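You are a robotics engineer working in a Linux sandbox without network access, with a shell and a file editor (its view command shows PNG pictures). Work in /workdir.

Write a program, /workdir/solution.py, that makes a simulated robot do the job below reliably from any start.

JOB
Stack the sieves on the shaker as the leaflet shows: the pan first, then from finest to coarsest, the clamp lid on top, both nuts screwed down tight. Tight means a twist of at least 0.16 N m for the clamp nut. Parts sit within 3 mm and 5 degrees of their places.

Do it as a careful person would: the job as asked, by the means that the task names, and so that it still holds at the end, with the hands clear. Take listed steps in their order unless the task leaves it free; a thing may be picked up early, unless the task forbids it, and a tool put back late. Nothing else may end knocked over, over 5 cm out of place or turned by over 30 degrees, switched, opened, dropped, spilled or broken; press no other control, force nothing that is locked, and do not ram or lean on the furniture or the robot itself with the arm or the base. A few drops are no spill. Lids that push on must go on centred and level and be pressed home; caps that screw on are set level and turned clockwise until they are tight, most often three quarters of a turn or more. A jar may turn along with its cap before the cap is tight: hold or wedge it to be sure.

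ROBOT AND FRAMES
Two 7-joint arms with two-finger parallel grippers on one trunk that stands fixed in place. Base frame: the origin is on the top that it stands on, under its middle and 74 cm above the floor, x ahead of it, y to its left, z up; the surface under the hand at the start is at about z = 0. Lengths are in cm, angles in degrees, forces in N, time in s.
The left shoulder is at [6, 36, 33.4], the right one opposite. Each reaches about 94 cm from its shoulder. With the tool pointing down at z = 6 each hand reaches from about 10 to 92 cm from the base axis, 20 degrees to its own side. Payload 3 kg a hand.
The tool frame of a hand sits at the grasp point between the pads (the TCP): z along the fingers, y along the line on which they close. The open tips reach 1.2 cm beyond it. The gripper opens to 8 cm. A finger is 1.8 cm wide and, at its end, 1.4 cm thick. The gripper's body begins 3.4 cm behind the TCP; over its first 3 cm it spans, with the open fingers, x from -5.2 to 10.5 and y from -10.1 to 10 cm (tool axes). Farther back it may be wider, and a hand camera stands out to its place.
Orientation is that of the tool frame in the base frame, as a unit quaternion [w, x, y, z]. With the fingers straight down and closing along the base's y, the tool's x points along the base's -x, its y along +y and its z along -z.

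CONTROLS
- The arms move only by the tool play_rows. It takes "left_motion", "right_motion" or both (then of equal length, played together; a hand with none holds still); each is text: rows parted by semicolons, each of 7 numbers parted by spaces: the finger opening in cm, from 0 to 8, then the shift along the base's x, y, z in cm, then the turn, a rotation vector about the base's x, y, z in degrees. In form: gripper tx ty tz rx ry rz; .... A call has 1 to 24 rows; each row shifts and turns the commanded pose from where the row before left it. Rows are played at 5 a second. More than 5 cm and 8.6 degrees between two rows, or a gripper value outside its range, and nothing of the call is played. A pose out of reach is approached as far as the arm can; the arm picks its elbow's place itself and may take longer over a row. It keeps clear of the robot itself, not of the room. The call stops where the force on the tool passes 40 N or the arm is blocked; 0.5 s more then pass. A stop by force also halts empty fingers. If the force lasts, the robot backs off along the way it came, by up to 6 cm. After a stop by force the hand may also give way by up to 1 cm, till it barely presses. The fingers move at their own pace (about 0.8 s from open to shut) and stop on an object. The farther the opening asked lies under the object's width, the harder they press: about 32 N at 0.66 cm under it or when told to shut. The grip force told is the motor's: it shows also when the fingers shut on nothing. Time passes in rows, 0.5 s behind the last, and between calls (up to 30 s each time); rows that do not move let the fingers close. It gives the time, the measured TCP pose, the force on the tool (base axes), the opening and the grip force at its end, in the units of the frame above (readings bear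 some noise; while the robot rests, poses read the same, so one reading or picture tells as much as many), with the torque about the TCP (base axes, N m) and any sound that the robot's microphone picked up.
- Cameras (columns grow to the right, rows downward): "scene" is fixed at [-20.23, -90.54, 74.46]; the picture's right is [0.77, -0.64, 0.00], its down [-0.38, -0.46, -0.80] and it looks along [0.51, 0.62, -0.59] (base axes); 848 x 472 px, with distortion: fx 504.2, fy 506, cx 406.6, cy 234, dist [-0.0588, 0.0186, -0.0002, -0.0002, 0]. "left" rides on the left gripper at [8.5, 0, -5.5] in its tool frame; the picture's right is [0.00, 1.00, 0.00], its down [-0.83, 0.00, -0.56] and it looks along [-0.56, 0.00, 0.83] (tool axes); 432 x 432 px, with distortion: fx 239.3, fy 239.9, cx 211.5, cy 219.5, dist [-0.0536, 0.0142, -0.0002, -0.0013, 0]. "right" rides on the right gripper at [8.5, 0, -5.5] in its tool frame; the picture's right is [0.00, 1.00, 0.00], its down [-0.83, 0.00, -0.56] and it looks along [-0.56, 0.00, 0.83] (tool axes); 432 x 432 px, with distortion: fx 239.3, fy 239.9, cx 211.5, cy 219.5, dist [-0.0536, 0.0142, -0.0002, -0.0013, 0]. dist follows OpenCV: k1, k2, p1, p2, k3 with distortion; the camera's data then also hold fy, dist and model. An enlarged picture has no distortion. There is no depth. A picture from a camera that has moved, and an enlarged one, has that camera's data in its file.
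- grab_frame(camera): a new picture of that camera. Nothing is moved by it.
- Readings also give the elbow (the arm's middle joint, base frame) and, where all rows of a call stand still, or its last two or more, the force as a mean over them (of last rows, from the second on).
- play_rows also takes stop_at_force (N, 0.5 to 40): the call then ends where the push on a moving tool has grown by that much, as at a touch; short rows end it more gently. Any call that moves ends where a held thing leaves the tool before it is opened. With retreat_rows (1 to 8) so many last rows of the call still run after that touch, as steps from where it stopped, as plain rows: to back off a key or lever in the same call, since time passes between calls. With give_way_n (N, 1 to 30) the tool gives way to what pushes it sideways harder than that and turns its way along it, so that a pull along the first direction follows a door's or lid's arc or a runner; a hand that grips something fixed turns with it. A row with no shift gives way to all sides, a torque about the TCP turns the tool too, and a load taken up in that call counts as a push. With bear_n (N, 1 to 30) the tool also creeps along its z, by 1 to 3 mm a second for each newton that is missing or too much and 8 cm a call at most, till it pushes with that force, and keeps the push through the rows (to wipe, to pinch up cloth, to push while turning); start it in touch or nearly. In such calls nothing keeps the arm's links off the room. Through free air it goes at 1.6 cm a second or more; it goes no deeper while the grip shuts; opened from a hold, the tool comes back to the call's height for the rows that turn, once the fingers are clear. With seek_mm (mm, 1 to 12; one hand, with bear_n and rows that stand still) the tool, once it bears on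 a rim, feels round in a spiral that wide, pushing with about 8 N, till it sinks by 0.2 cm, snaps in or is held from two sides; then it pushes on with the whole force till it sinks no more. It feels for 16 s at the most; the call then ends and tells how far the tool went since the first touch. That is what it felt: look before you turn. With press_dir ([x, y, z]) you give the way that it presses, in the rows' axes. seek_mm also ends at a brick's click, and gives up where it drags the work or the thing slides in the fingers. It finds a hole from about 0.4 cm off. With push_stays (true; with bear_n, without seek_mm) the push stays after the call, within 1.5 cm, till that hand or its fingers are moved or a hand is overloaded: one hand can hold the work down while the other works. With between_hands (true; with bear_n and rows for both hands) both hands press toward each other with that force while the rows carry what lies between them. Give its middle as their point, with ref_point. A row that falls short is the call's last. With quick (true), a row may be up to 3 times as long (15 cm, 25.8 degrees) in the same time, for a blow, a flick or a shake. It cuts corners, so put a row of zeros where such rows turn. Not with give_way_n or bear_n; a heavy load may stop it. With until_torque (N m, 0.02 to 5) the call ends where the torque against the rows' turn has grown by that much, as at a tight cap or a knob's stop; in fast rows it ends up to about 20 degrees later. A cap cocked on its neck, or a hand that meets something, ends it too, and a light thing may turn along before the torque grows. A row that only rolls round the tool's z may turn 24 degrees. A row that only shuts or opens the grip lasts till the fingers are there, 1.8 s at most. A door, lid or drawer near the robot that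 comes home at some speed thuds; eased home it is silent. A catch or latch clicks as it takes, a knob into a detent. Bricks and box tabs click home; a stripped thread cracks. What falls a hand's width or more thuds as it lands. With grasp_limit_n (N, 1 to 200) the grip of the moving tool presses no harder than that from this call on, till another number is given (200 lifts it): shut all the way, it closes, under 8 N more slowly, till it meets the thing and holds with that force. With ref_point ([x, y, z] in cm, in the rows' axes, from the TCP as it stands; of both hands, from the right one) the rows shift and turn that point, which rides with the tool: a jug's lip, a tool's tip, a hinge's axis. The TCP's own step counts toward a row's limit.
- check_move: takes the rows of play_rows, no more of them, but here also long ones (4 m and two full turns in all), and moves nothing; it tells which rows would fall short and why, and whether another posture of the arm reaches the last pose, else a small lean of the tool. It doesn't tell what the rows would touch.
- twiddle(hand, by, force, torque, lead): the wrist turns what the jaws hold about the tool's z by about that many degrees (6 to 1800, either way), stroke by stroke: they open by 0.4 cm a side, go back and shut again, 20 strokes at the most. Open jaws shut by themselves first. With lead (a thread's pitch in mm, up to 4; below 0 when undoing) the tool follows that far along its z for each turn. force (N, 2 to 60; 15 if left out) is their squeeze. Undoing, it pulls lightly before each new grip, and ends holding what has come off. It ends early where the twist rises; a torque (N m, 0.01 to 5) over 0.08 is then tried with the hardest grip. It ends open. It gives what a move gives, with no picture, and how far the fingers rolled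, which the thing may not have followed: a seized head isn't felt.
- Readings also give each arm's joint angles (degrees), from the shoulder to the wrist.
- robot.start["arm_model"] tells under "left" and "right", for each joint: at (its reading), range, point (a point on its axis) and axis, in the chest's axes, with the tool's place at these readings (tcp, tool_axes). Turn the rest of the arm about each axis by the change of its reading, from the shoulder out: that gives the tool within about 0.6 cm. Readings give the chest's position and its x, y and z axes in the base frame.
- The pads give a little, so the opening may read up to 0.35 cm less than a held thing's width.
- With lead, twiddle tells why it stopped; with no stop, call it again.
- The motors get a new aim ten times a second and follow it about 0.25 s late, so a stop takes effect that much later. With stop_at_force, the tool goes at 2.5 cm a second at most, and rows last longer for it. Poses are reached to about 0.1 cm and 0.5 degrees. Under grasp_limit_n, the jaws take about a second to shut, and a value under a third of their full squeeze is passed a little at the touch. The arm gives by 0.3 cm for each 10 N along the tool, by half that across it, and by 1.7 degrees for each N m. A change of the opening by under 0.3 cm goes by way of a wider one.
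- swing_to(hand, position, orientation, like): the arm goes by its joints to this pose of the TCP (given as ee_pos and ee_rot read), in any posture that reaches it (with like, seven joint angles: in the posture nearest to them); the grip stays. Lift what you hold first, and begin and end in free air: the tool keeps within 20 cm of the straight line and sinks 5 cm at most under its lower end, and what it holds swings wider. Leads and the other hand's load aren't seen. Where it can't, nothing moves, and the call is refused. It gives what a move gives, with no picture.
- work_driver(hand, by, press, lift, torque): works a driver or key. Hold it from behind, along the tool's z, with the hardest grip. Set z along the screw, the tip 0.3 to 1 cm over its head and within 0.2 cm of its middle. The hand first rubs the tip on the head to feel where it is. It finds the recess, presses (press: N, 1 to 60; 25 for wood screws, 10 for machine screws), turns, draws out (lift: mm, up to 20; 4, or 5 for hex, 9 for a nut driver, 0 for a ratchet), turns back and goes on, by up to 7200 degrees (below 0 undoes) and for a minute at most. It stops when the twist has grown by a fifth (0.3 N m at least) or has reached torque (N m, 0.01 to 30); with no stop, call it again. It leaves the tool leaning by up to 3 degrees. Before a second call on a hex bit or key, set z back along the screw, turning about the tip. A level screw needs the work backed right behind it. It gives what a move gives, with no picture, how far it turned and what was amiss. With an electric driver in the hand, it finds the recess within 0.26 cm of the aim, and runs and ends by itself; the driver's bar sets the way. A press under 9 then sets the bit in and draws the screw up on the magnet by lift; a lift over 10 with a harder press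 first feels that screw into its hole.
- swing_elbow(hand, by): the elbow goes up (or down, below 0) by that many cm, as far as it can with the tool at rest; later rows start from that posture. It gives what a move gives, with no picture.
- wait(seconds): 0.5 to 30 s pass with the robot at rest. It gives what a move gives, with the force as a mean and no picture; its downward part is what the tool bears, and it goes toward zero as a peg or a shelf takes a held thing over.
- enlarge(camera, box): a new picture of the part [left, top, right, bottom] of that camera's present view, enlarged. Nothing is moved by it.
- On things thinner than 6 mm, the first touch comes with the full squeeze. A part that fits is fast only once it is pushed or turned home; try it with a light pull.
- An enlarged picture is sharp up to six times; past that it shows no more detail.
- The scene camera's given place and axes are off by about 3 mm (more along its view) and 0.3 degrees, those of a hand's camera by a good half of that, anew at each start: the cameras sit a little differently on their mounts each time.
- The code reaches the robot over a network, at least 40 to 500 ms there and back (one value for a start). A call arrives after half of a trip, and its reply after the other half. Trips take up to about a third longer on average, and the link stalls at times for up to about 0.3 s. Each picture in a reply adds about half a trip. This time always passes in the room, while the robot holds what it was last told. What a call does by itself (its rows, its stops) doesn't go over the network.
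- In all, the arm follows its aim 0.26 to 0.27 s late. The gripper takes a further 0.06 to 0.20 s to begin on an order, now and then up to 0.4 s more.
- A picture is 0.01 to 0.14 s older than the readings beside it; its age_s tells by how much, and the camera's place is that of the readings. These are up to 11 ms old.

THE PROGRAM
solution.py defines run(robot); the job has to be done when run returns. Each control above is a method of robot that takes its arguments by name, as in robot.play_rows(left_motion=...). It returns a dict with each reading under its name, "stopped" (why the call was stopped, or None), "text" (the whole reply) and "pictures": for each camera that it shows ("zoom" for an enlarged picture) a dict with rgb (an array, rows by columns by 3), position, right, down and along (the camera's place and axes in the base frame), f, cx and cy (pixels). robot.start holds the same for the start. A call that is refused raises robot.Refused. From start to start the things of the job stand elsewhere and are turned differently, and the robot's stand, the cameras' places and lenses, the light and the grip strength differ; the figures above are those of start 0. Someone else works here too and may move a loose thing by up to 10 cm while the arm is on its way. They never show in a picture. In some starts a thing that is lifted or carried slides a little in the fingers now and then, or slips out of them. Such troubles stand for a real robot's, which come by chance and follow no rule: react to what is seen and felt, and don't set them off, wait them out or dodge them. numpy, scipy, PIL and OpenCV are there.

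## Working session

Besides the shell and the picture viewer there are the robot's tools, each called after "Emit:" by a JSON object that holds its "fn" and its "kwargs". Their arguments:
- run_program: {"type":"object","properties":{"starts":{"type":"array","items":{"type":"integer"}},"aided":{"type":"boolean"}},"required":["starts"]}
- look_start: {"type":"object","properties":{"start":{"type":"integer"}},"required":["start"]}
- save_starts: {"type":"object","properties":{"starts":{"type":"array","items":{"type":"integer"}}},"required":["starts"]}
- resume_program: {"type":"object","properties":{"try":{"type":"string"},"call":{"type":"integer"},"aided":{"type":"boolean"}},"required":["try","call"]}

Start 0 reads:
clock: 0.0
left_ee_pos: [48.28, -5.03, 40.78]
left_ee_rot: [0.0, 0.0, 1.0, 0.0]
left_force: [0.0, 0.3, -0.9]
left_torque: [-0.01, -0.04, 0.03]
left_grip_width: 7.97
left_grip_force: 0.0
left_joint angles: [39.3, 4.9, 5.1, 101.2, -0.4, 73.9, 44.4]
left_elbow: [14.24, 28.24, 64.27]
right_ee_pos: [46.25, -51.82, 43.96]
right_ee_rot: [0.0, 0.0, 1.0, 0.0]
right_force: [-0.3, -0.7, 0.0]
right_torque: [0.01, -0.03, -0.01]
right_grip_width: 8.0
right_grip_force: 0.1
right_joint angles: [-18.8, -23.1, -2.2, 126.7, -0.9, 76.4, -20.6]
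right_elbow: [1.27, -34.74, 65.81]
chest position: [-0.02, 0.0, 33.4]
chest axes: [[1.0, -0.0002, 0.0], [0.0002, 1.0, 0.0], [0.0, 0.0, 1.0]]
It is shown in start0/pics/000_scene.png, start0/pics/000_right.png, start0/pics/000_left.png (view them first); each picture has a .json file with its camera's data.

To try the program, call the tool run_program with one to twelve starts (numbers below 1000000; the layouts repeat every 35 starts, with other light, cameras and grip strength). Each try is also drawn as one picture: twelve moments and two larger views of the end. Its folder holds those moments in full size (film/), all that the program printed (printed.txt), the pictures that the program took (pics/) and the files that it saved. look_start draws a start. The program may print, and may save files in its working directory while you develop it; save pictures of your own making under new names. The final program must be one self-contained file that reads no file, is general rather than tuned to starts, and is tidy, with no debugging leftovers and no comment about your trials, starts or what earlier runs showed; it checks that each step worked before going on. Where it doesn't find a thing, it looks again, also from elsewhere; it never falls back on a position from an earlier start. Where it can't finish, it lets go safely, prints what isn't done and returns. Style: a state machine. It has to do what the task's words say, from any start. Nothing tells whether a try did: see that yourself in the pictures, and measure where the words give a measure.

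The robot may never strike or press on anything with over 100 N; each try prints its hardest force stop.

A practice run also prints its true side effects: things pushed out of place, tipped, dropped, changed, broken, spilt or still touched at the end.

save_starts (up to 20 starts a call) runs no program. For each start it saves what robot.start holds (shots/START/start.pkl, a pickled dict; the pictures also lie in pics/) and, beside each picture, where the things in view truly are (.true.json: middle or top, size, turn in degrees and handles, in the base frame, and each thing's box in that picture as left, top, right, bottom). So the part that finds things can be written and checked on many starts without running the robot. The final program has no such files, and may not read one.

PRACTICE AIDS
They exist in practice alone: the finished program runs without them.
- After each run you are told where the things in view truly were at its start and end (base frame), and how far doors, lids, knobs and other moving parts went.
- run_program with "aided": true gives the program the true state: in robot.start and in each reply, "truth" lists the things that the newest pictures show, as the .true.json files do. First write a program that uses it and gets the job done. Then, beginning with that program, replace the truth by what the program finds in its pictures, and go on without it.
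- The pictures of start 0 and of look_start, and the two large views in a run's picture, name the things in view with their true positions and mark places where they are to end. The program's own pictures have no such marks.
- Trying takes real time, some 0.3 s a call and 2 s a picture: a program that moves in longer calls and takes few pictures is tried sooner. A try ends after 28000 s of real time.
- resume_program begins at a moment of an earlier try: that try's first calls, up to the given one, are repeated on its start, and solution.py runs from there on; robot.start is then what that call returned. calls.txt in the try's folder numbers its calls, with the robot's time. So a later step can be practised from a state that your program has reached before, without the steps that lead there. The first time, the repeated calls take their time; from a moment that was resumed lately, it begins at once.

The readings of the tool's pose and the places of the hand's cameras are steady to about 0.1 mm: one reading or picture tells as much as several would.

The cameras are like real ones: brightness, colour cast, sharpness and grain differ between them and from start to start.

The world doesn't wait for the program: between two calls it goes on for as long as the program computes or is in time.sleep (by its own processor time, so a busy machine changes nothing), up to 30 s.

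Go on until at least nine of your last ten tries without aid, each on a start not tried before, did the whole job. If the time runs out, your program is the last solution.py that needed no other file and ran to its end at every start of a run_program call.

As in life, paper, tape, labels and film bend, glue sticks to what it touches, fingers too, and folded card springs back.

```bash
cd /workdir; ls -laR . | head -50; cat start0/pics/*.json; nproc; free -g; python3 -V
```

```text
.:
total 16
drwxr-xr-x  4 agent agent 4096 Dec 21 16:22 .
drwxr-xr-x 22 root  root  4096 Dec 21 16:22 ..
drwxr-xr-x  2 agent agent 4096 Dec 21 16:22 pics
drwxr-xr-x  3 agent agent 4096 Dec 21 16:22 start0

./pics:
total 8
drwxr-xr-x 2 agent agent 4096 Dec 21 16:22 .
drwxr-xr-x 4 agent agent 4096 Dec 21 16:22 ..

./start0:
total 12
drwxr-xr-x 3 agent agent 4096 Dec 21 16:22 .
drwxr-xr-x 4 agent agent 4096 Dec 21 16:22 ..
drwxr-xr-x 2 agent agent 4096 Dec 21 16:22 pics

./start0/pics:
total 960
drwxr-xr-x 2 agent agent   4096 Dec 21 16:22 .
drwxr-xr-x 3 agent agent   4096 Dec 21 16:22 ..
-rw-r--r-- 1 agent agent    273 Jan  1  1970 000_left.json
-rw-r--r-- 1 agent agent 219842 Jan  1  1970 000_left.png
-rw-r--r-- 1 agent agent    274 Jan  1  1970 000_right.json
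-rw-r--r-- 1 agent agent 214334 Jan  1  1970 000_right.png
-rw-r--r-- 1 agent agent    277 Jan  1  1970 000_scene.json
-rw-r--r-- 1 agent agent 523074 Jan  1  1970 000_scene.png
{"position": [39.73, -4.96, 46.31], "right": [0.0012, 1.0, 0.0004], "down": [0.8264, -0.0013, 0.5631], "along": [0.5631, -0.0003, -0.8264], "f": 239.3, "cx": 211.5, "cy": 219.5, "fy": 239.9, "dist": [-0.0536, 0.0142, -0.0002, -0.0013, 0], "model": "radial", "age_s": 0.142}{"position": [37.76, -51.89, 49.47], "right": [0.0012, 1.0, 0.0007], "down": [0.8266, -0.0014, 0.5627], "along": [0.5627, -0.0002, -0.8266], "f": 239.3, "cx": 211.5, "cy": 219.5, "fy": 239.9, "dist": [-0.0536, 0.0142, -0.0002, -0.0013, 0], "model": "radial", "age_s": 0.129}{"position": [-20.23, -90.54, 74.46], "right": [0.7714, -0.6363, 0.0], "down": [-0.3786, -0.4589, -0.8038], "along": [0.5115, 0.6201, -0.5949], "f": 504.2, "cx": 406.6, "cy": 234.0, "fy": 506.0, "dist": [-0.0588, 0.0186, -0.0002, -0.0002, 0], "model": "radial", "age_s": 0.113}2
               total        used        free      shared  buff/cache   available
Mem:               3           0           3           0           0           3
Swap:              0           0           0
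Python 3.13.15
```

View /workdir/start0/pics/000_scene.png

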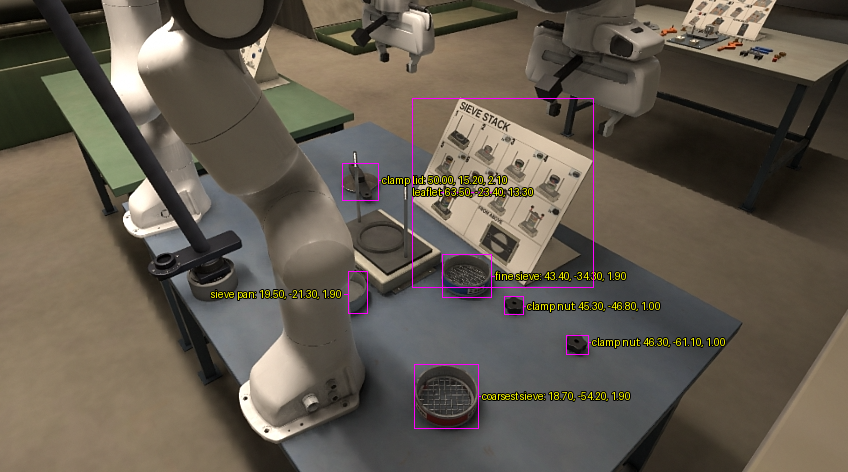

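View /workdir/start0/pics/000_right.png

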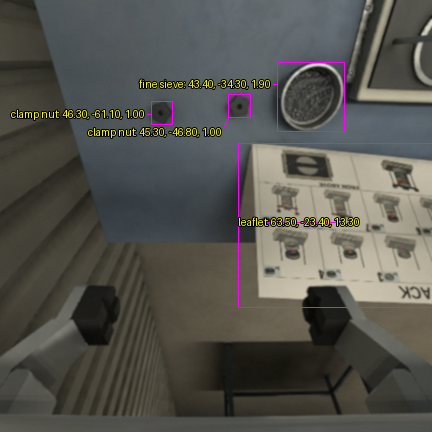

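View /workdir/start0/pics/000_left.png

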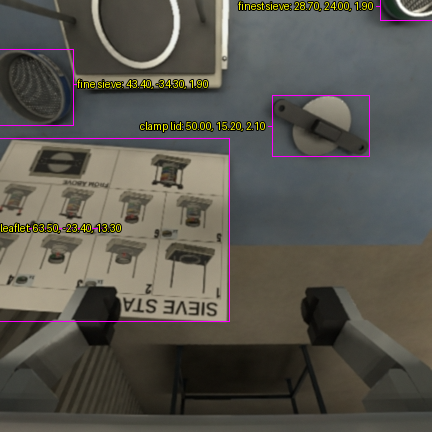

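Emit:
{"fn": "save_starts", "kwargs": {"starts": [0,1,2,3,4,5,6,7,8,9,10,11,12,13,14,15,16,17,18,19]}}

```text
shots/0: start.pkl, pics/000_scene.true.json, pics/000_right.true.json, pics/000_left.true.json
shots/1: start.pkl, pics/000_scene.true.json, pics/000_right.true.json, pics/000_left.true.json
shots/2: start.pkl, pics/000_scene.true.json, pics/000_right.true.json, pics/000_left.true.json
shots/3: start.pkl, pics/000_scene.true.json, pics/000_right.true.json, pics/000_left.true.json
shots/4: start.pkl, pics/000_scene.true.json, pics/000_right.true.json, pics/000_left.true.json
shots/5: start.pkl, pics/000_scene.true.json, pics/000_right.true.json, pics/000_left.true.json
shots/6: start.pkl, pics/000_scene.true.json, pics/000_right.true.json, pics/000_left.true.json
shots/7: start.pkl, pics/000_scene.true.json, pics/000_right.true.json, pics/000_left.true.json
shots/8: start.pkl, pics/000_scene.true.json, pics/000_right.true.json, pics/000_left.true.json
shots/9: start.pkl, pics/000_scene.true.json, pics/000_right.true.json, pics/000_left.true.json
shots/10: start.pkl, pics/000_scene.true.json, pics/000_right.true.json, pics/000_left.true.json
shots/11: start.pkl, pics/000_scene.true.json, pics/000_right.true.json, pics/000_left.true.json
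shots/12: start.pkl, pics/000_scene.true.json, pics/000_right.true.json, pics/000_left.true.json
shots/13: start.pkl, pics/000_scene.true.json, pics/000_right.true.json, pics/000_left.true.json
shots/14: start.pkl, pics/000_scene.true.json, pics/000_right.true.json, pics/000_left.true.json
shots/15: start.pkl, pics/000_scene.true.json, pics/000_right.true.json, pics/000_left.true.json
shots/16: start.pkl, pics/000_scene.true.json, pics/000_right.true.json, pics/000_left.true.json
shots/17: start.pkl, pics/000_scene.true.json, pics/000_right.true.json, pics/000_left.true.json
shots/18: start.pkl, pics/000_scene.true.json, pics/000_right.true.json, pics/000_left.true.json
shots/19: start.pkl, pics/000_scene.true.json, pics/000_right.true.json, pics/000_left.true.json
```

Emit:
{"fn": "look_start", "kwargs": {"start": 1}}

```text
clock: 0.0
left_ee_pos: [53.25, 9.62, 42.36]
left_ee_rot: [0.0, 0.0, 1.0, 0.0]
left_force: [-0.2, -1.0, -0.1]
left_torque: [0.03, -0.02, 0.01]
left_grip_width: 8.0
left_grip_force: 0.1
left_joint angles: [24.1, -3.9, 4.9, 109.5, 0.4, 74.4, 28.9]
left_elbow: [11.64, 32.82, 65.51]
right_ee_pos: [45.57, -30.02, 39.57]
right_ee_rot: [0.0, 0.0, 1.0, 0.0]
right_force: [-0.3, -0.2, 0.3]
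right_torque: [0.04, 0.02, 0.01]
right_grip_width: 8.0
right_grip_force: 0.1
right_joint angles: [3.3, -28.5, 4.5, 137.6, 2.3, 70.8, 6.6]
right_elbow: [-1.95, -35.85, 65.09]
chest position: [0.0, 0.0, 33.38]
chest axes: [[1.0, 0.0, 0.0], [0.0, 1.0, 0.0], [0.0, 0.0, 1.0]]
pictures: runs/002_start1/pics/000_scene.png, runs/002_start1/pics/000_right.png, runs/002_start1/pics/000_left.png
```

```bash
cd /workdir; cat shots/0/pics/*.true.json; echo; ls shots/0 shots/0/pics; python3 -c "
import pickle
d=pickle.load(open('shots/0/start.pkl','rb'))
for k,v in d.items():
    if k=='pictures':
        for c,p in v.items(): print(c,{a:(b.shape if hasattr(b,'shape') and b.ndim>1 else b) for a,b in p.items()})
    else: print(repr(k),repr(v))
"
```

```text
{"time_s": 0.0, "things": [{"name": "sieve pan", "centre": [19.5, -21.3, 1.9], "size": [10.6, 10.6, 3.8], "yaw": -130.0, "tilt": 0, "foot_top_z": [0.0, 3.8]}, {"name": "finest sieve", "centre": [28.7, 24.0, 1.9], "size": [10.6, 10.6, 3.8], "yaw": 113.0, "tilt": 0, "foot_top_z": [0.0, 3.8], "box": [380, -4, 433, 20]}, {"name": "fine sieve", "centre": [43.4, -34.3, 1.9], "size": [10.6, 10.6, 3.8], "yaw": 100.0, "tilt": 0, "foot_top_z": [0.0, 3.8], "box": [-7, 49, 73, 125]}, {"name": "coarsest sieve", "centre": [18.7, -54.2, 1.9], "size": [10.6, 10.6, 3.8], "yaw": 140.0, "tilt": 0, "foot_top_z": [0.0, 3.8]}, {"name": "clamp lid", "centre": [50.0, 15.2, 2.1], "size": [20.4, 10.6, 4.2], "yaw": 68.0, "tilt": 0, "foot_top_z": [0.0, 4.2], "box": [272, 95, 369, 156]}, {"name": "clamp nut", "centre": [46.3, -61.1, 1.0], "size": [3.6, 3.8, 2.0], "yaw": 87.0, "tilt": 0, "foot_top_z": [0.0, 2.0]}, {"name": "clamp nut", "centre": [45.3, -46.8, 1.0], "size": [3.6, 3.8, 2.0], "yaw": -25.0, "tilt": 0, "foot_top_z": [0.0, 2.0]}, {"name": "leaflet",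 "centre": [63.5, -23.4, 13.3], "size": [42.0, 19.3, 26.5], "yaw": -94.0, "tilt": 0, "foot_top_z": [0.0, 26.5], "box": [-14, 138, 229, 321]}]}{"time_s": 0.0, "things": [{"name": "sieve pan", "centre": [19.5, -21.3, 1.9], "size": [10.6, 10.6, 3.8], "yaw": -130.0, "tilt": 0, "foot_top_z": [0.0, 3.8]}, {"name": "finest sieve", "centre": [28.7, 24.0, 1.9], "size": [10.6, 10.6, 3.8], "yaw": 113.0, "tilt": 0, "foot_top_z": [0.0, 3.8]}, {"name": "fine sieve", "centre": [43.4, -34.3, 1.9], "size": [10.6, 10.6, 3.8], "yaw": 100.0, "tilt": 0, "foot_top_z": [0.0, 3.8], "box": [277, 62, 344, 131]}, {"name": "coarsest sieve", "centre": [18.7, -54.2, 1.9], "size": [10.6, 10.6, 3.8], "yaw": 140.0, "tilt": 0, "foot_top_z": [0.0, 3.8]}, {"name": "clamp lid", "centre": [50.0, 15.2, 2.1], "size": [20.4, 10.6, 4.2], "yaw": 68.0, "tilt": 0, "foot_top_z": [0.0, 4.2]}, {"name": "clamp nut", "centre": [46.3, -61.1, 1.0], "size": [3.6, 3.8, 2.0], "yaw": 87.0, "tilt": 0, "foot_top_z": [0.0, 2.0], "box": [151, 101, 172, 124]}, {"name": "clamp nut", "centre": [45.3, -46.8, 1.0], "size": [3.6, 3.8, 2.0], "yaw": -25.0, "tilt": 0, "foot_top_z": [0.0, 2.0], "box": [228, 94, 250, 117]}, {"name": "leaflet", "centre": [63.5, -23.4, 13.3], "size": [42.0, 19.3, 26.5], "yaw": -94.0, "tilt": 0, "foot_top_z": [0.0, 26.5], "box": [238, 143, 435, 307]}]}{"time_s": 0.0, "things": [{"name": "sieve pan", "centre": [19.5, -21.3, 1.9], "size": [10.6, 10.6, 3.8], "yaw": -130.0, "tilt": 0, "foot_top_z": [0.0, 3.8], "box": [348, 271, 367, 313]}, {"name": "finest sieve", "centre": [28.7, 24.0, 1.9], "size": [10.6, 10.6, 3.8], "yaw": 113.0, "tilt": 0, "foot_top_z": [0.0, 3.8]}, {"name": "fine sieve", "centre": [43.4, -34.3, 1.9], "size": [10.6, 10.6, 3.8], "yaw": 100.0, "tilt": 0, "foot_top_z": [0.0, 3.8], "box": [442, 254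, 491, 297]}, {"name": "coarsest sieve", "centre": [18.7, -54.2, 1.9], "size": [10.6, 10.6, 3.8], "yaw": 140.0, "tilt": 0, "foot_top_z": [0.0, 3.8], "box": [414, 364, 478, 428]}, {"name": "clamp lid", "centre": [50.0, 15.2, 2.1], "size": [20.4, 10.6, 4.2], "yaw": 68.0, "tilt": 0, "foot_top_z": [0.0, 4.2], "box": [342, 163, 378, 200]}, {"name": "clamp nut", "centre": [46.3, -61.1, 1.0], "size": [3.6, 3.8, 2.0], "yaw": 87.0, "tilt": 0, "foot_top_z": [0.0, 2.0], "box": [566, 335, 588, 354]}, {"name": "clamp nut", "centre": [45.3, -46.8, 1.0], "size": [3.6, 3.8, 2.0], "yaw": -25.0, "tilt": 0, "foot_top_z": [0.0, 2.0], "box": [504, 296, 523, 314]}, {"name": "leaflet", "centre": [63.5, -23.4, 13.3], "size": [42.0, 19.3, 26.5], "yaw": -94.0, "tilt": 0, "foot_top_z": [0.0, 26.5], "box": [412, 98, 593, 287]}]}
shots/0:
pics
start.pkl

shots/0/pics:
000_left.json
000_left.png
000_left.true.json
000_right.json
000_right.png
000_right.true.json
000_scene.json
000_scene.png
000_scene.true.json
'stopped' None
'text' 'clock: 0.0\nleft_ee_pos: [48.28, -5.03, 40.78]\nleft_ee_rot: [0.0, 0.0, 1.0, 0.0]\nleft_force: [0.0, 0.3, -0.9]\nleft_torque: [-0.01, -0.04, 0.03]\nleft_grip_width: 7.97\nleft_grip_force: 0.0\nleft_joint angles: [39.3, 4.9, 5.1, 101.2, -0.4, 73.9, 44.4]\nleft_elbow: [14.24, 28.24, 64.27]\nright_ee_pos: [46.25, -51.82, 43.96]\nright_ee_rot: [0.0, 0.0, 1.0, 0.0]\nright_force: [-0.3, -0.7, 0.0]\nright_torque: [0.01, -0.03, -0.01]\nright_grip_width: 8.0\nright_grip_force: 0.1\nright_joint angles: [-18.8, -23.1, -2.2, 126.7, -0.9, 76.4, -20.6]\nright_elbow: [1.27, -34.74, 65.81]\nchest position: [-0.02, 0.0, 33.4]\nchest axes: [[1.0, -0.0002, 0.0], [0.0002, 1.0, 0.0], [0.0, 0.0, 1.0]]'
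'clock' 0.0
'left_ee_pos' [48.28, -5.03, 40.78]
'left_ee_rot' [0.0, 0.0, 1.0, 0.0]
'left_force' [0.0, 0.3, -0.9]
'left_torque' [-0.01, -0.04, 0.03]
'left_grip_width' 7.97
'left_grip_force' 0.0
'left_joint angles' [39.3, 4.9, 5.1, 101.2, -0.4, 73.9, 44.4]
'left_elbow' [14.24, 28.24, 64.27]
'right_ee_pos' [46.25, -51.82, 43.96]
'right_ee_rot' [0.0, 0.0, 1.0, 0.0]
'right_force' [-0.3, -0.7, 0.0]
'right_torque' [0.01, -0.03, -0.01]
'right_grip_width' 8.0
'right_grip_force' 0.1
'right_joint angles' [-18.8, -23.1, -2.2, 126.7, -0.9, 76.4, -20.6]
'right_elbow' [1.27, -34.74, 65.81]
'chest position' [-0.02, 0.0, 33.4]
'chest axes' [[1.0, -0.0002, 0.0], [0.0002, 1.0, 0.0], [0.0, 0.0, 1.0]]
scene {'position': array([-20.23, -90.54,  74.46]), 'right': array([ 0.7714, -0.6363,  0.    ]), 'down': array([-0.3786, -0.4589, -0.8038]), 'along': array([ 0.5115,  0.6201, -0.5949]), 'f': 504.2, 'cx': 406.6, 'cy': 234.0, 'fy': 506.0, 'dist': array([-0.0588,  0.0186, -0.0002, -0.0002,  0.    ]), 'model': 'radial', 'age_s': 0.113, 'rgb': (472, 848, 3)}
right {'position': array([ 37.76, -51.89,  49.47]), 'right': array([1.2e-03, 1.0e+00, 7.0e-04]), 'down': array([ 0.8266, -0.0014,  0.5627]), 'along': array([ 5.627e-01, -2.000e-04, -8.266e-01]), 'f': 239.3, 'cx': 211.5, 'cy': 219.5, 'fy': 239.9, 'dist': array([-0.0536,  0.0142, -0.0002, -0.0013,  0.    ]), 'model': 'radial', 'age_s': 0.129, 'rgb': (432, 432, 3)}
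left {'position': array([39.73, -4.96, 46.31]), 'right': array([1.2e-03, 1.0e+00, 4.0e-04]), 'down': array([ 0.8264, -0.0013,  0.5631]), 'along': array([ 5.631e-01, -3.000e-04, -8.264e-01]), 'f': 239.3, 'cx': 211.5, 'cy': 219.5, 'fy': 239.9, 'dist': array([-0.0536,  0.0142, -0.0002, -0.0013,  0.    ]), 'model': 'radial', 'age_s': 0.142, 'rgb': (432, 432, 3)}
'arm_model' {'left': {'at': [39.27, 4.9, 5.08, 101.2, -0.45, 73.92, 44.45], 'range': [[-164.0, 164.0], [-99.0, 99.0], [-164.0, 164.0], [6.0, 174.0], [-164.0, 164.0], [-33.0, 179.0], [-209.0, 119.0]], 'point': [[6.0, 36.0, 0.0], [6.0, 36.0, 0.0], [8.09, 34.29, 31.49], [13.96, 28.54, 30.79], [41.97, 1.14, 28.08], [41.97, 1.14, 28.08], [48.26, -5.02, 17.38]], 'axis': [[0.0, 0.0, -1.0], [0.633, 0.7741, 0.0], [-0.0661, 0.054, -0.9963], [0.6989, 0.7152, -0.0076], [-0.6858, 0.673, 0.2769], [0.7004, 0.7137, 0.0], [-0.0001, 0.0001, 1.0]], 'slides': [False, False, False, False, False, False, False], 'tcp': [48.26, -5.02, 7.38], 'tool_axes': [[-1.0, 0.0002, -0.0001], [0.0002, 1.0, -0.0001], [0.0001, -0.0001, -1.0]]}, 'right': {'at': [-18.85, -23.11, -2.19, 126.74, -0.88, 76.36, -20.64], 'range': [[-164.0, 164.0], [-99.0, 99.0], [-164.0, 164.0], [6.0, 174.0], [-164.0, 164.0], [-33.0, 179.0], [-209.0, 119.0]], 'point': [[6.0, -36.0, 0.0], [6.0, -36.0, 0.0], [-5.74, -31.99, 29.07], [1.34, -34.74, 32.3], [38.03, -48.71, 31.26], [38.03, -48.71, 31.26], [46.27, -51.81, 20.56]], 'axis': [[0.0, 0.0, 1.0], [0.323, 0.9464, 0.0], [-0.3714, 0.1268, 0.9198], [0.356, 0.9344, 0.015], [0.9093, -0.3427, -0.236], [0.3527, 0.9357, 0.0], [-0.0001, 0.0001, -1.0]], 'slides': [False, False, False, False, False, False, False], 'tcp': [46.26, -51.81, 10.56], 'tool_axes': [[-1.0, 0.0002, 0.0001], [0.0002, 1.0, 0.0001], [-0.0001, 0.0001, -1.0]]}}
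```

Emit:
{"fn": "save_starts", "kwargs": {"starts": [20,21,22,23,24,25,26,27,28,29,30,31,32,33,34]}}

```text
shots/20: start.pkl, pics/000_scene.true.json, pics/000_right.true.json, pics/000_left.true.json
shots/21: start.pkl, pics/000_scene.true.json, pics/000_right.true.json, pics/000_left.true.json
shots/22: start.pkl, pics/000_scene.true.json, pics/000_right.true.json, pics/000_left.true.json
shots/23: start.pkl, pics/000_scene.true.json, pics/000_right.true.json, pics/000_left.true.json
shots/24: start.pkl, pics/000_scene.true.json, pics/000_right.true.json, pics/000_left.true.json
shots/25: start.pkl, pics/000_scene.true.json, pics/000_right.true.json, pics/000_left.true.json
shots/26: start.pkl, pics/000_scene.true.json, pics/000_right.true.json, pics/000_left.true.json
shots/27: start.pkl, pics/000_scene.true.json, pics/000_right.true.json, pics/000_left.true.json
shots/28: start.pkl, pics/000_scene.true.json, pics/000_right.true.json, pics/000_left.true.json
shots/29: start.pkl, pics/000_scene.true.json, pics/000_right.true.json, pics/000_left.true.json
shots/30: start.pkl, pics/000_scene.true.json, pics/000_right.true.json, pics/000_left.true.json
shots/31: start.pkl, pics/000_scene.true.json, pics/000_right.true.json, pics/000_left.true.json
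shots/32: start.pkl, pics/000_scene.true.json, pics/000_right.true.json, pics/000_left.true.json
shots/33: start.pkl, pics/000_scene.true.json, pics/000_right.true.json, pics/000_left.true.json
shots/34: start.pkl, pics/000_scene.true.json, pics/000_right.true.json, pics/000_left.true.json
```

View /workdir/runs/002_start1/pics/000_scene.png

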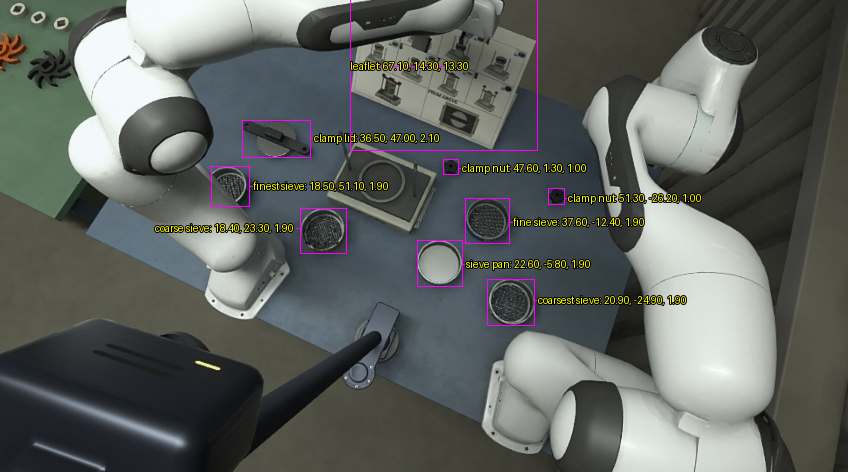

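```bash
cd /workdir; cat > tab.py <<'E'
import json,pickle,numpy as np
for s in range(35):
    d=pickle.load(open(f'shots/{s}/start.pkl','rb'))
    t=json.load(open(f'shots/{s}/pics/000_scene.true.json'))['things']
    p=d['pictures']['scene']
    print(s,'L',d['left_ee_pos'],'R',d['right_ee_pos'],'cam',p['position'],p['f'],p['rgb'].shape, 'hand f',d['pictures']['left']['f'],d['pictures']['left']['rgb'].shape, d['arm_model']['left']['point'][0], d['chest position'])
    for x in t: print('    ',x['name'],x['centre'],x['size'],x['yaw'],'' if 'box' in x else 'hidden', {k:v for k,v in x.items() if k not in('name','centre','size','yaw','box','tilt','foot_top_z')} or '')
E
python3 tab.py > tab.txt; head -120 tab.txt; grep -v '^ ' tab.txt; grep '^ ' tab.txt | sed 's/\[[^]]*\]//' | sed 's/\].*/]/' | sort | uniq -c
```

```text
0 L [48.28, -5.03, 40.78] R [46.25, -51.82, 43.96] cam [-20.23 -90.54  74.46] 504.2 (472, 848, 3) hand f 239.3 (432, 432, 3) [6.0, 36.0, 0.0] [-0.02, 0.0, 33.4]
     sieve pan [19.5, -21.3, 1.9] [10.6, 10.6, 3.8] -130.0  
     finest sieve [28.7, 24.0, 1.9] [10.6, 10.6, 3.8] 113.0 hidden 
     fine sieve [43.4, -34.3, 1.9] [10.6, 10.6, 3.8] 100.0  
     coarsest sieve [18.7, -54.2, 1.9] [10.6, 10.6, 3.8] 140.0  
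     clamp lid [50.0, 15.2, 2.1] [20.4, 10.6, 4.2] 68.0  
     clamp nut [46.3, -61.1, 1.0] [3.6, 3.8, 2.0] 87.0  
     clamp nut [45.3, -46.8, 1.0] [3.6, 3.8, 2.0] -25.0  
     leaflet [63.5, -23.4, 13.3] [42.0, 19.3, 26.5] -94.0  
1 L [53.25, 9.62, 42.36] R [45.57, -30.02, 39.57] cam [ -5.82 -10.02 115.12] 480.1 (472, 848, 3) hand f 239.3 (432, 432, 3) [6.0, 36.0, 0.0] [0.0, 0.0, 33.38]
     sieve pan [22.6, -5.8, 1.9] [10.6, 10.6, 3.8] -95.0  
     finest sieve [18.5, 51.1, 1.9] [10.6, 10.6, 3.8] -80.0  
     fine sieve [37.6, -12.4, 1.9] [10.6, 10.6, 3.8] -55.0  
     coarse sieve [18.4, 23.3, 1.9] [10.6, 10.6, 3.8] -46.0  
     coarsest sieve [20.9, -24.9, 1.9] [10.6, 10.6, 3.8] 92.0  
     clamp lid [36.5, 47.0, 2.1] [20.4, 10.6, 4.2] -90.0  
     clamp nut [47.6, 1.3, 1.0] [3.6, 3.8, 2.0] -125.0  
     clamp nut [51.3, -26.2, 1.0] [3.6, 3.8, 2.0] 109.0  
     leaflet [67.1, 14.3, 13.3] [42.0, 19.3, 26.5] -91.0  
2 L [52.18, -2.58, 38.73] R [69.43, -36.01, 38.7] cam [ 4.45 89.4  62.97] 442.0 (472, 848, 3) hand f 239.3 (432, 432, 3) [6.0, 36.0, 0.0] [0.0, 0.01, 33.39]
     sieve pan [32.3, -12.9, 1.9] [10.6, 10.6, 3.8] 56.0  
     finest sieve [19.9, 41.9, 1.9] [10.6, 10.6, 3.8] 110.0  
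     fine sieve [47.4, -20.5, 1.9] [10.6, 10.6, 3.8] 82.0  
     coarse sieve [14.9, 22.3, 1.9] [10.6, 10.6, 3.8] -95.0  
     coarsest sieve [27.3, -37.7, 1.9] [10.6, 10.6, 3.8] 162.0  
     clamp lid [44.8, 26.0, 2.1] [20.4, 10.6, 4.2] -58.0  
     clamp nut [38.7, -38.9, 1.0] [3.6, 3.8, 2.0] 44.0  
     clamp nut [45.8, -3.1, 1.0] [3.6, 3.8, 2.0] 170.0  
     leaflet [66.9, 5.0, 13.3] [42.0, 19.3, 26.5] -90.0  
3 L [64.79, 19.57, 35.39] R [46.95, -28.93, 44.84] cam [  3.25 -14.83 114.41] 546.7 (472, 848, 3) hand f 239.3 (432, 432, 3) [6.0, 36.0, 0.0] [0.0, -0.01, 33.41]
     sieve pan [18.8, -3.1, 1.9] [10.6, 10.6, 3.8] -27.0  
     finest sieve [17.3, 52.0, 1.9] [10.6, 10.6, 3.8] -67.0  
     fine sieve [38.1, -24.6, 1.9] [10.6, 10.6, 3.8] -44.0  
     coarse sieve [22.3, 29.8, 1.9] [10.6, 10.6, 3.8] -177.0  
     coarsest sieve [48.8, 6.9, 1.9] [10.6, 10.6, 3.8] 166.0  
     clamp lid [42.6, 41.8, 2.1] [20.4, 10.6, 4.2] -73.0  
     clamp nut [44.0, -9.7, 1.0] [3.6, 3.8, 2.0] -82.0  
     clamp nut [33.9, -10.0, 1.0] [3.6, 3.8, 2.0] -27.0  
     leaflet [66.7, 15.0, 13.3] [42.0, 19.3, 26.5] -90.0  
4 L [60.27, 12.77, 40.75] R [42.06, -34.86, 40.95] cam [ -2.52 -27.69 120.92] 495.5 (472, 848, 3) hand f 239.3 (432, 432, 3) [6.0, 36.0, 0.0] [0.0, -0.01, 33.41]
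     sieve pan [17.0, 11.2, 1.9] [10.6, 10.6, 3.8] 149.0  
     finest sieve [26.1, 46.0, 1.9] [10.6, 10.6, 3.8] 178.0  
     fine sieve [45.2, -10.5, 1.9] [10.6, 10.6, 3.8] 91.0  
     coarse sieve [22.7, 29.7, 1.9] [10.6, 10.6, 3.8] 92.0  
     coarsest sieve [14.5, -12.3, 1.9] [10.6, 10.6, 3.8] 11.0  
     clamp lid [43.3, 38.8, 2.1] [20.4, 10.6, 4.2] -95.0  
     clamp nut [53.8, -41.2, 1.0] [3.6, 3.8, 2.0] 175.0  
     clamp nut [34.8, -19.9, 1.0] [3.6, 3.8, 2.0] 93.0  
     leaflet [66.0, 15.2, 13.3] [42.0, 19.3, 26.5] -93.0  
5 L [48.16, 5.93, 39.53] R [47.51, -28.73, 42.71] cam [-27.02 149.52 129.26] 626.8 (472, 848, 3) hand f 239.3 (432, 432, 3) [6.0, 36.0, 0.0] [-0.01, 0.01, 33.41]
     finest sieve [27.2, 56.8, 1.9] [10.6, 10.6, 3.8] 145.0  
     fine sieve [44.5, -7.3, 1.9] [10.6, 10.6, 3.8] -30.0  
     coarse sieve [29.9, 32.1, 1.9] [10.6, 10.6, 3.8] -103.0  
     clamp lid [46.9, 40.6, 2.1] [20.4, 10.6, 4.2] -95.0  
     clamp nut [44.4, -19.2, 1.0] [3.6, 3.8, 2.0] -180.0  
     clamp nut [34.1, -21.0, 1.0] [3.6, 3.8, 2.0] -120.0  
     leaflet [66.3, 10.1, 13.3] [42.0, 19.3, 26.5] -90.0  
6 L [60.14, 1.89, 43.83] R [52.42, -44.26, 37.34] cam [-13.22  -6.98 123.96] 624.9 (472, 848, 3) hand f 239.3 (432, 432, 3) [6.0, 36.0, 0.0] [0.02, -0.0, 33.41]
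     sieve pan [16.0, 2.9, 1.9] [10.6, 10.6, 3.8] -48.0  
     fine sieve [31.9, -27.6, 1.9] [10.6, 10.6, 3.8] -121.0  
     coarse sieve [27.7, 43.8, 1.9] [10.6, 10.6, 3.8] 56.0  
     coarsest sieve [14.6, -17.4, 1.9] [10.6, 10.6, 3.8] -145.0  
     clamp lid [49.5, 47.6, 2.1] [20.4, 10.6, 4.2] -89.0  
     clamp nut [31.1, -15.3, 1.0] [3.6, 3.8, 2.0] 46.0  
     clamp nut [52.5, -17.5, 1.0] [3.6, 3.8, 2.0] -167.0  
     leaflet [52.6, 9.7, 13.3] [42.0, 19.3, 26.5] -84.0  
7 L [47.89, -7.72, 45.03] R [40.8, -56.14, 36.44] cam [ -4.16 -17.84 122.85] 626.8 (472, 848, 3) hand f 239.3 (432, 432, 3) [6.0, 36.0, 0.0] [0.0, -0.01, 33.41]
     sieve pan [15.7, -9.5, 1.9] [10.6, 10.6, 3.8] -137.0  
     finest sieve [29.8, 49.0, 1.9] [10.6, 10.6, 3.8] -169.0  
     fine sieve [53.2, -28.1, 1.9] [10.6, 10.6, 3.8] -179.0  
     coarse sieve [25.2, 24.1, 1.9] [10.6, 10.6, 3.8] 0.0  
     coarsest sieve [29.4, -39.2, 1.9] [10.6, 10.6, 3.8] 118.0  
     clamp lid [47.2, 42.6, 2.1] [20.4, 10.6, 4.2] -87.0  
     clamp nut [43.1, -22.6, 1.0] [3.6, 3.8, 2.0] -51.0  
     clamp nut [46.1, -10.3, 1.0] [3.6, 3.8, 2.0] 106.0  
     leaflet [67.1, 1.9, 13.3] [42.0, 19.3, 26.5] -90.0  
8 L [47.59, -9.39, 41.7] R [33.76, -46.48, 41.89] cam [-29.76 -19.28 155.33] 626.8 (472, 848, 3) hand f 239.3 (432, 432, 3) [6.0, 36.0, 0.0] [0.0, 0.0, 33.39]
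     sieve pan [50.7, -59.1, 1.9] [10.6, 10.6, 3.8] -121.0  
     finest sieve [27.7, 20.2, 1.9] [10.6, 10.6, 3.8] 9.0  
     fine sieve [26.8, -38.1, 1.9] [10.6, 10.6, 3.8] -111.0  
     coarse sieve [17.6, 5.3, 1.9] [10.6, 10.6, 3.8] 0.0  
     coarsest sieve [15.5, -56.0, 1.9] [10.6, 10.6, 3.8] 33.0  
     clamp lid [50.2, 22.3, 2.1] [20.4, 10.6, 4.2] -133.0  
     clamp nut [39.3, -56.8, 1.0] [3.6, 3.8, 2.0] -110.0  
     clamp nut [42.1, -44.7, 1.0] [3.6, 3.8, 2.0] 144.0 hidden 
     leaflet [65.6, -18.2, 13.3] [42.0, 19.3, 26.5] -86.0  
9 L [63.77, 12.12, 40.02] R [42.08, -33.73, 44.06] cam [  8.99  -7.94 119.31] 542.8 (472, 848, 3) hand f 239.3 (432, 432, 3) [6.0, 36.0, 0.0] [-0.0, 0.0, 33.4]
     sieve pan [21.7, -2.9, 1.9] [10.6, 10.6, 3.8] 111.0  
     finest sieve [33.2, 45.3, 1.9] [10.6, 10.6, 3.8] -35.0  
     fine sieve [44.1, -8.0, 1.9] [10.6, 10.6, 3.8] 42.0  
     coarse sieve [12.2, 15.4, 1.9] [10.6, 10.6, 3.8] -157.0  
     coarsest sieve [29.8, -28.5, 1.9] [10.6, 10.6, 3.8] 173.0  
     clamp lid [55.5, 50.7, 2.1] [20.4, 10.6, 4.2] -79.0  
     clamp nut [53.5, -26.3, 1.0] [3.6, 3.8, 2.0] -43.0  
     clamp nut [32.2, -2.4, 1.0] [3.6, 3.8, 2.0] 177.0  
     leaflet [67.0, 14.2, 13.3] [42.0, 19.3, 26.5] -89.0  
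10 L [62.94, 14.1, 39.22] R [55.41, -38.18, 45.74] cam [-14.31  -9.79 154.45] 626.8 (472, 848, 3) hand f 239.3 (432, 432, 3) [6.0, 36.0, 0.0] [-0.01, 0.01, 33.4]
     sieve pan [20.5, 2.6, 1.9] [10.6, 10.6, 3.8] 8.0  
     finest sieve [18.3, 21.8, 1.9] [10.6, 10.6, 3.8] -137.0  
     fine sieve [49.3, -10.8, 1.9] [10.6, 10.6, 3.8] -94.0  
     coarse sieve [26.8, 39.0, 1.9] [10.6, 10.6, 3.8] -179.0  
     coarsest sieve [20.5, -18.7, 1.9] [10.6, 10.6, 3.8] -135.0  
     clamp lid [48.0, 47.8, 2.1] [20.4, 10.6, 4.2] 90.0  
     clamp nut [42.3, -25.9, 1.0] [3.6, 3.8, 2.0] 153.0  
     clamp nut [32.6, -28.8, 1.0] [3.6, 3.8, 2.0] -85.0  
     leaflet [66.8, 21.3, 13.3] [42.0, 19.3, 26.5] -91.0  
11 L [48.39, 3.46, 43.26] R [41.86, -54.13, 35.78] cam [ -2.26  -7.77 120.31] 546.1 (472, 848, 3) hand f 239.3 (432, 432, 3) [6.0, 36.0, 0.0] [-0.01, -0.0, 33.4]
     sieve pan [26.2, -13.3, 1.9] [10.6, 10.6, 3.8] 31.0  
     finest sieve [23.5, 38.4, 1.9] [10.6, 10.6, 3.8] 85.0  
     fine sieve [54.1, -18.5, 1.9] [10.6, 10.6, 3.8] -175.0  
     coarse sieve [10.0, 17.9, 1.9] [10.6, 10.6, 3.8] 48.0  
     coarsest sieve [32.2, -32.7, 1.9] [10.6, 10.6, 3.8] 172.0  
     clamp lid [40.7, 34.5, 2.1] [20.4, 10.6, 4.2] 89.0  
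     clamp nut [11.0, -9.1, 1.0] [3.6, 3.8, 2.0] -153.0  
     clamp nut [44.4, 3.4, 1.0] [3.6, 3.8, 2.0] 50.0  
     leaflet [60.0, 15.3, 13.3] [42.0, 19.3, 26.5] -87.0  
12 L [40.72, -5.18, 45.13] R [69.44, -36.03, 38.94] cam [ 2.6  93.48 65.34] 479.4 (472, 848, 3) hand f 239.3 (432, 432, 3) [6.0, 36.0, 0.0] [-0.01, 0.02, 33.4]
     finest sieve [21.2, 41.4, 1.9] [10.6, 10.6, 3.8] -86.0  
     fine sieve [48.8, -30.1, 1.9] [10.6, 10.6, 3.8] -61.0  
     coarse sieve [15.5, 23.5, 1.9] [10.6, 10.6, 3.8] 105.0  
0 L [48.28, -5.03, 40.78] R [46.25, -51.82, 43.96] cam [-20.23 -90.54  74.46] 504.2 (472, 848, 3) hand f 239.3 (432, 432, 3) [6.0, 36.0, 0.0] [-0.02, 0.0, 33.4]
1 L [53.25, 9.62, 42.36] R [45.57, -30.02, 39.57] cam [ -5.82 -10.02 115.12] 480.1 (472, 848, 3) hand f 239.3 (432, 432, 3) [6.0, 36.0, 0.0] [0.0, 0.0, 33.38]
2 L [52.18, -2.58, 38.73] R [69.43, -36.01, 38.7] cam [ 4.45 89.4  62.97] 442.0 (472, 848, 3) hand f 239.3 (432, 432, 3) [6.0, 36.0, 0.0] [0.0, 0.01, 33.39]
3 L [64.79, 19.57, 35.39] R [46.95, -28.93, 44.84] cam [  3.25 -14.83 114.41] 546.7 (472, 848, 3) hand f 239.3 (432, 432, 3) [6.0, 36.0, 0.0] [0.0, -0.01, 33.41]
4 L [60.27, 12.77, 40.75] R [42.06, -34.86, 40.95] cam [ -2.52 -27.69 120.92] 495.5 (472, 848, 3) hand f 239.3 (432, 432, 3) [6.0, 36.0, 0.0] [0.0, -0.01, 33.41]
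5 L [48.16, 5.93, 39.53] R [47.51, -28.73, 42.71] cam [-27.02 149.52 129.26] 626.8 (472, 848, 3) hand f 239.3 (432, 432, 3) [6.0, 36.0, 0.0] [-0.01, 0.01, 33.41]
6 L [60.14, 1.89, 43.83] R [52.42, -44.26, 37.34] cam [-13.22  -6.98 123.96] 624.9 (472, 848, 3) hand f 239.3 (432, 432, 3) [6.0, 36.0, 0.0] [0.02, -0.0, 33.41]
7 L [47.89, -7.72, 45.03] R [40.8, -56.14, 36.44] cam [ -4.16 -17.84 122.85] 626.8 (472, 848, 3) hand f 239.3 (432, 432, 3) [6.0, 36.0, 0.0] [0.0, -0.01, 33.41]
8 L [47.59, -9.39, 41.7] R [33.76, -46.48, 41.89] cam [-29.76 -19.28 155.33] 626.8 (472, 848, 3) hand f 239.3 (432, 432, 3) [6.0, 36.0, 0.0] [0.0, 0.0, 33.39]
9 L [63.77, 12.12, 40.02] R [42.08, -33.73, 44.06] cam [  8.99  -7.94 119.31] 542.8 (472, 848, 3) hand f 239.3 (432, 432, 3) [6.0, 36.0, 0.0] [-0.0, 0.0, 33.4]
10 L [62.94, 14.1, 39.22] R [55.41, -38.18, 45.74] cam [-14.31  -9.79 154.45] 626.8 (472, 848, 3) hand f 239.3 (432, 432, 3) [6.0, 36.0, 0.0] [-0.01, 0.01, 33.4]
11 L [48.39, 3.46, 43.26] R [41.86, -54.13, 35.78] cam [ -2.26  -7.77 120.31] 546.1 (472, 848, 3) hand f 239.3 (432, 432, 3) [6.0, 36.0, 0.0] [-0.01, -0.0, 33.4]
12 L [40.72, -5.18, 45.13] R [69.44, -36.03, 38.94] cam [ 2.6  93.48 65.34] 479.4 (472, 848, 3) hand f 239.3 (432, 432, 3) [6.0, 36.0, 0.0] [-0.01, 0.02, 33.4]
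13 L [52.32, 10.12, 37.76] R [45.71, -37.13, 40.1] cam [ 8.62 92.71 77.27] 391.9 (472, 848, 3) hand f 239.3 (432, 432, 3) [6.0, 36.0, 0.0] [-0.0, 0.01, 33.39]
14 L [67.26, 17.73, 35.9] R [52.46, -31.29, 44.0] cam [-72.08 173.81 141.92] 626.8 (472, 848, 3) hand f 239.3 (432, 432, 3) [6.0, 36.0, 0.0] [0.0, 0.01, 33.41]
15 L [47.68, 8.99, 45.78] R [44.83, -30.6, 45.57] cam [-12.5   -3.33 120.39] 626.8 (472, 848, 3) hand f 239.3 (432, 432, 3) [6.0, 36.0, 0.0] [0.02, 0.02, 33.4]
16 L [48.39, 3.46, 44.05] R [56.14, -35.76, 43.17] cam [ -6.45 -14.92 122.44] 545.2 (472, 848, 3) hand f 239.3 (432, 432, 3) [6.0, 36.0, 0.0] [0.0, 0.01, 33.39]
17 L [59.13, -4.57, 37.79] R [50.75, -45.37, 37.96] cam [13.38 87.99 71.39] 451.2 (472, 848, 3) hand f 239.3 (432, 432, 3) [6.0, 36.0, 0.0] [0.01, -0.01, 33.41]
18 L [55.4, 14.8, 44.16] R [60.51, -31.37, 39.91] cam [  0.35  -9.63 120.33] 611.0 (472, 848, 3) hand f 239.3 (432, 432, 3) [6.0, 36.0, 0.0] [0.01, -0.0, 33.4]
19 L [63.58, 19.27, 35.44] R [47.28, -34.87, 45.89] cam [ -9.89  11.69 159.15] 626.8 (472, 848, 3) hand f 239.3 (432, 432, 3) [6.0, 36.0, 0.0] [0.02, -0.01, 33.39]
20 L [48.21, 5.3, 40.16] R [45.38, -33.02, 41.4] cam [ -7.4   15.69 159.17] 626.8 (472, 848, 3) hand f 239.3 (432, 432, 3) [6.0, 36.0, 0.0] [-0.02, -0.01, 33.4]
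21 L [53.98, 15.19, 36.52] R [50.79, -35.54, 42.43] cam [-11.06  88.53  77.05] 448.3 (472, 848, 3) hand f 239.3 (432, 432, 3) [6.0, 36.0, 0.0] [-0.01, -0.01, 33.41]
22 L [48.47, -1.99, 44.33] R [31.42, -44.4, 39.88] cam [-24.44 -62.52 127.49] 626.8 (472, 848, 3) hand f 239.3 (432, 432, 3) [6.0, 36.0, 0.0] [-0.0, 0.01, 33.39]
23 L [59.86, 23.06, 37.91] R [63.12, -20.5, 37.63] cam [  1.81  -0.42 118.09] 537.9 (472, 848, 3) hand f 239.3 (432, 432, 3) [6.0, 36.0, 0.0] [0.0, -0.0, 33.41]
24 L [55.56, -6.81, 35.14] R [29.59, -42.83, 41.62] cam [ 3.88 83.44 87.51] 519.2 (472, 848, 3) hand f 239.3 (432, 432, 3) [6.0, 36.0, 0.0] [-0.02, -0.02, 33.4]
25 L [59.47, -3.51, 35.93] R [42.71, -47.96, 36.8] cam [ -1.02 -24.06 119.34] 526.3 (472, 848, 3) hand f 239.3 (432, 432, 3) [6.0, 36.0, 0.0] [0.01, -0.02, 33.41]
26 L [52.19, -10.48, 37.23] R [42.48, -51.6, 40.43] cam [ -9.43 -10.61 116.92] 626.8 (472, 848, 3) hand f 239.3 (432, 432, 3) [6.0, 36.0, 0.0] [0.0, -0.0, 33.41]
27 L [40.66, -5.69, 45.12] R [30.32, -46.83, 42.63] cam [-14.39 -67.7   82.88] 572.8 (472, 848, 3) hand f 239.3 (432, 432, 3) [6.0, 36.0, 0.0] [-0.02, 0.0, 33.39]
28 L [51.93, -0.24, 45.22] R [32.58, -50.1, 40.74] cam [ -1.75  -7.44 122.71] 626.8 (472, 848, 3) hand f 239.3 (432, 432, 3) [6.0, 36.0, 0.0] [-0.02, -0.01, 33.4]
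29 L [58.14, 24.18, 39.57] R [46.49, -21.81, 38.61] cam [  5.08 -11.94 115.67] 506.9 (472, 848, 3) hand f 239.3 (432, 432, 3) [6.0, 36.0, 0.0] [0.01, 0.03, 33.42]
30 L [48.53, 0.51, 38.48] R [44.82, -39.89, 42.9] cam [ -3.42 -18.5  117.15] 626.8 (472, 848, 3) hand f 239.3 (432, 432, 3) [6.0, 36.0, 0.0] [-0.0, -0.0, 33.42]
31 L [59.24, 18.02, 37.21] R [49.27, -26.32, 41.35] cam [ -5.54   0.55 121.28] 557.4 (472, 848, 3) hand f 239.3 (432, 432, 3) [6.0, 36.0, 0.0] [-0.01, 0.01, 33.4]
32 L [55.04, 20.04, 37.54] R [49.39, -21.64, 45.61] cam [ -5.99  -4.29 118.55] 544.6 (472, 848, 3) hand f 239.3 (432, 432, 3) [6.0, 36.0, 0.0] [0.0, 0.0, 33.39]
33 L [64.31, 17.99, 45.57] R [49.0, -34.66, 45.24] cam [  3.96 -12.64 120.44] 569.8 (472, 848, 3) hand f 239.3 (432, 432, 3) [6.0, 36.0, 0.0] [0.0, -0.0, 33.4]
34 L [40.81, -4.56, 45.83] R [40.12, -49.66, 39.44] cam [  5.55  19.78 125.1 ] 626.8 (472, 848, 3) hand f 239.3 (432, 432, 3) [6.0, 36.0, 0.0] [-0.01, 0.0, 33.4]
     35      clamp lid  [20.4, 10.6, 4.2]
     69      clamp nut  [3.6, 3.8, 2.0]
     33      coarse sieve  [10.6, 10.6, 3.8]
     33      coarsest sieve  [10.6, 10.6, 3.8]
     35      fine sieve  [10.6, 10.6, 3.8]
     30      finest sieve  [10.6, 10.6, 3.8]
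     32      leaflet  [42.0, 19.3, 26.5]
     33      sieve pan  [10.6, 10.6, 3.8]
```

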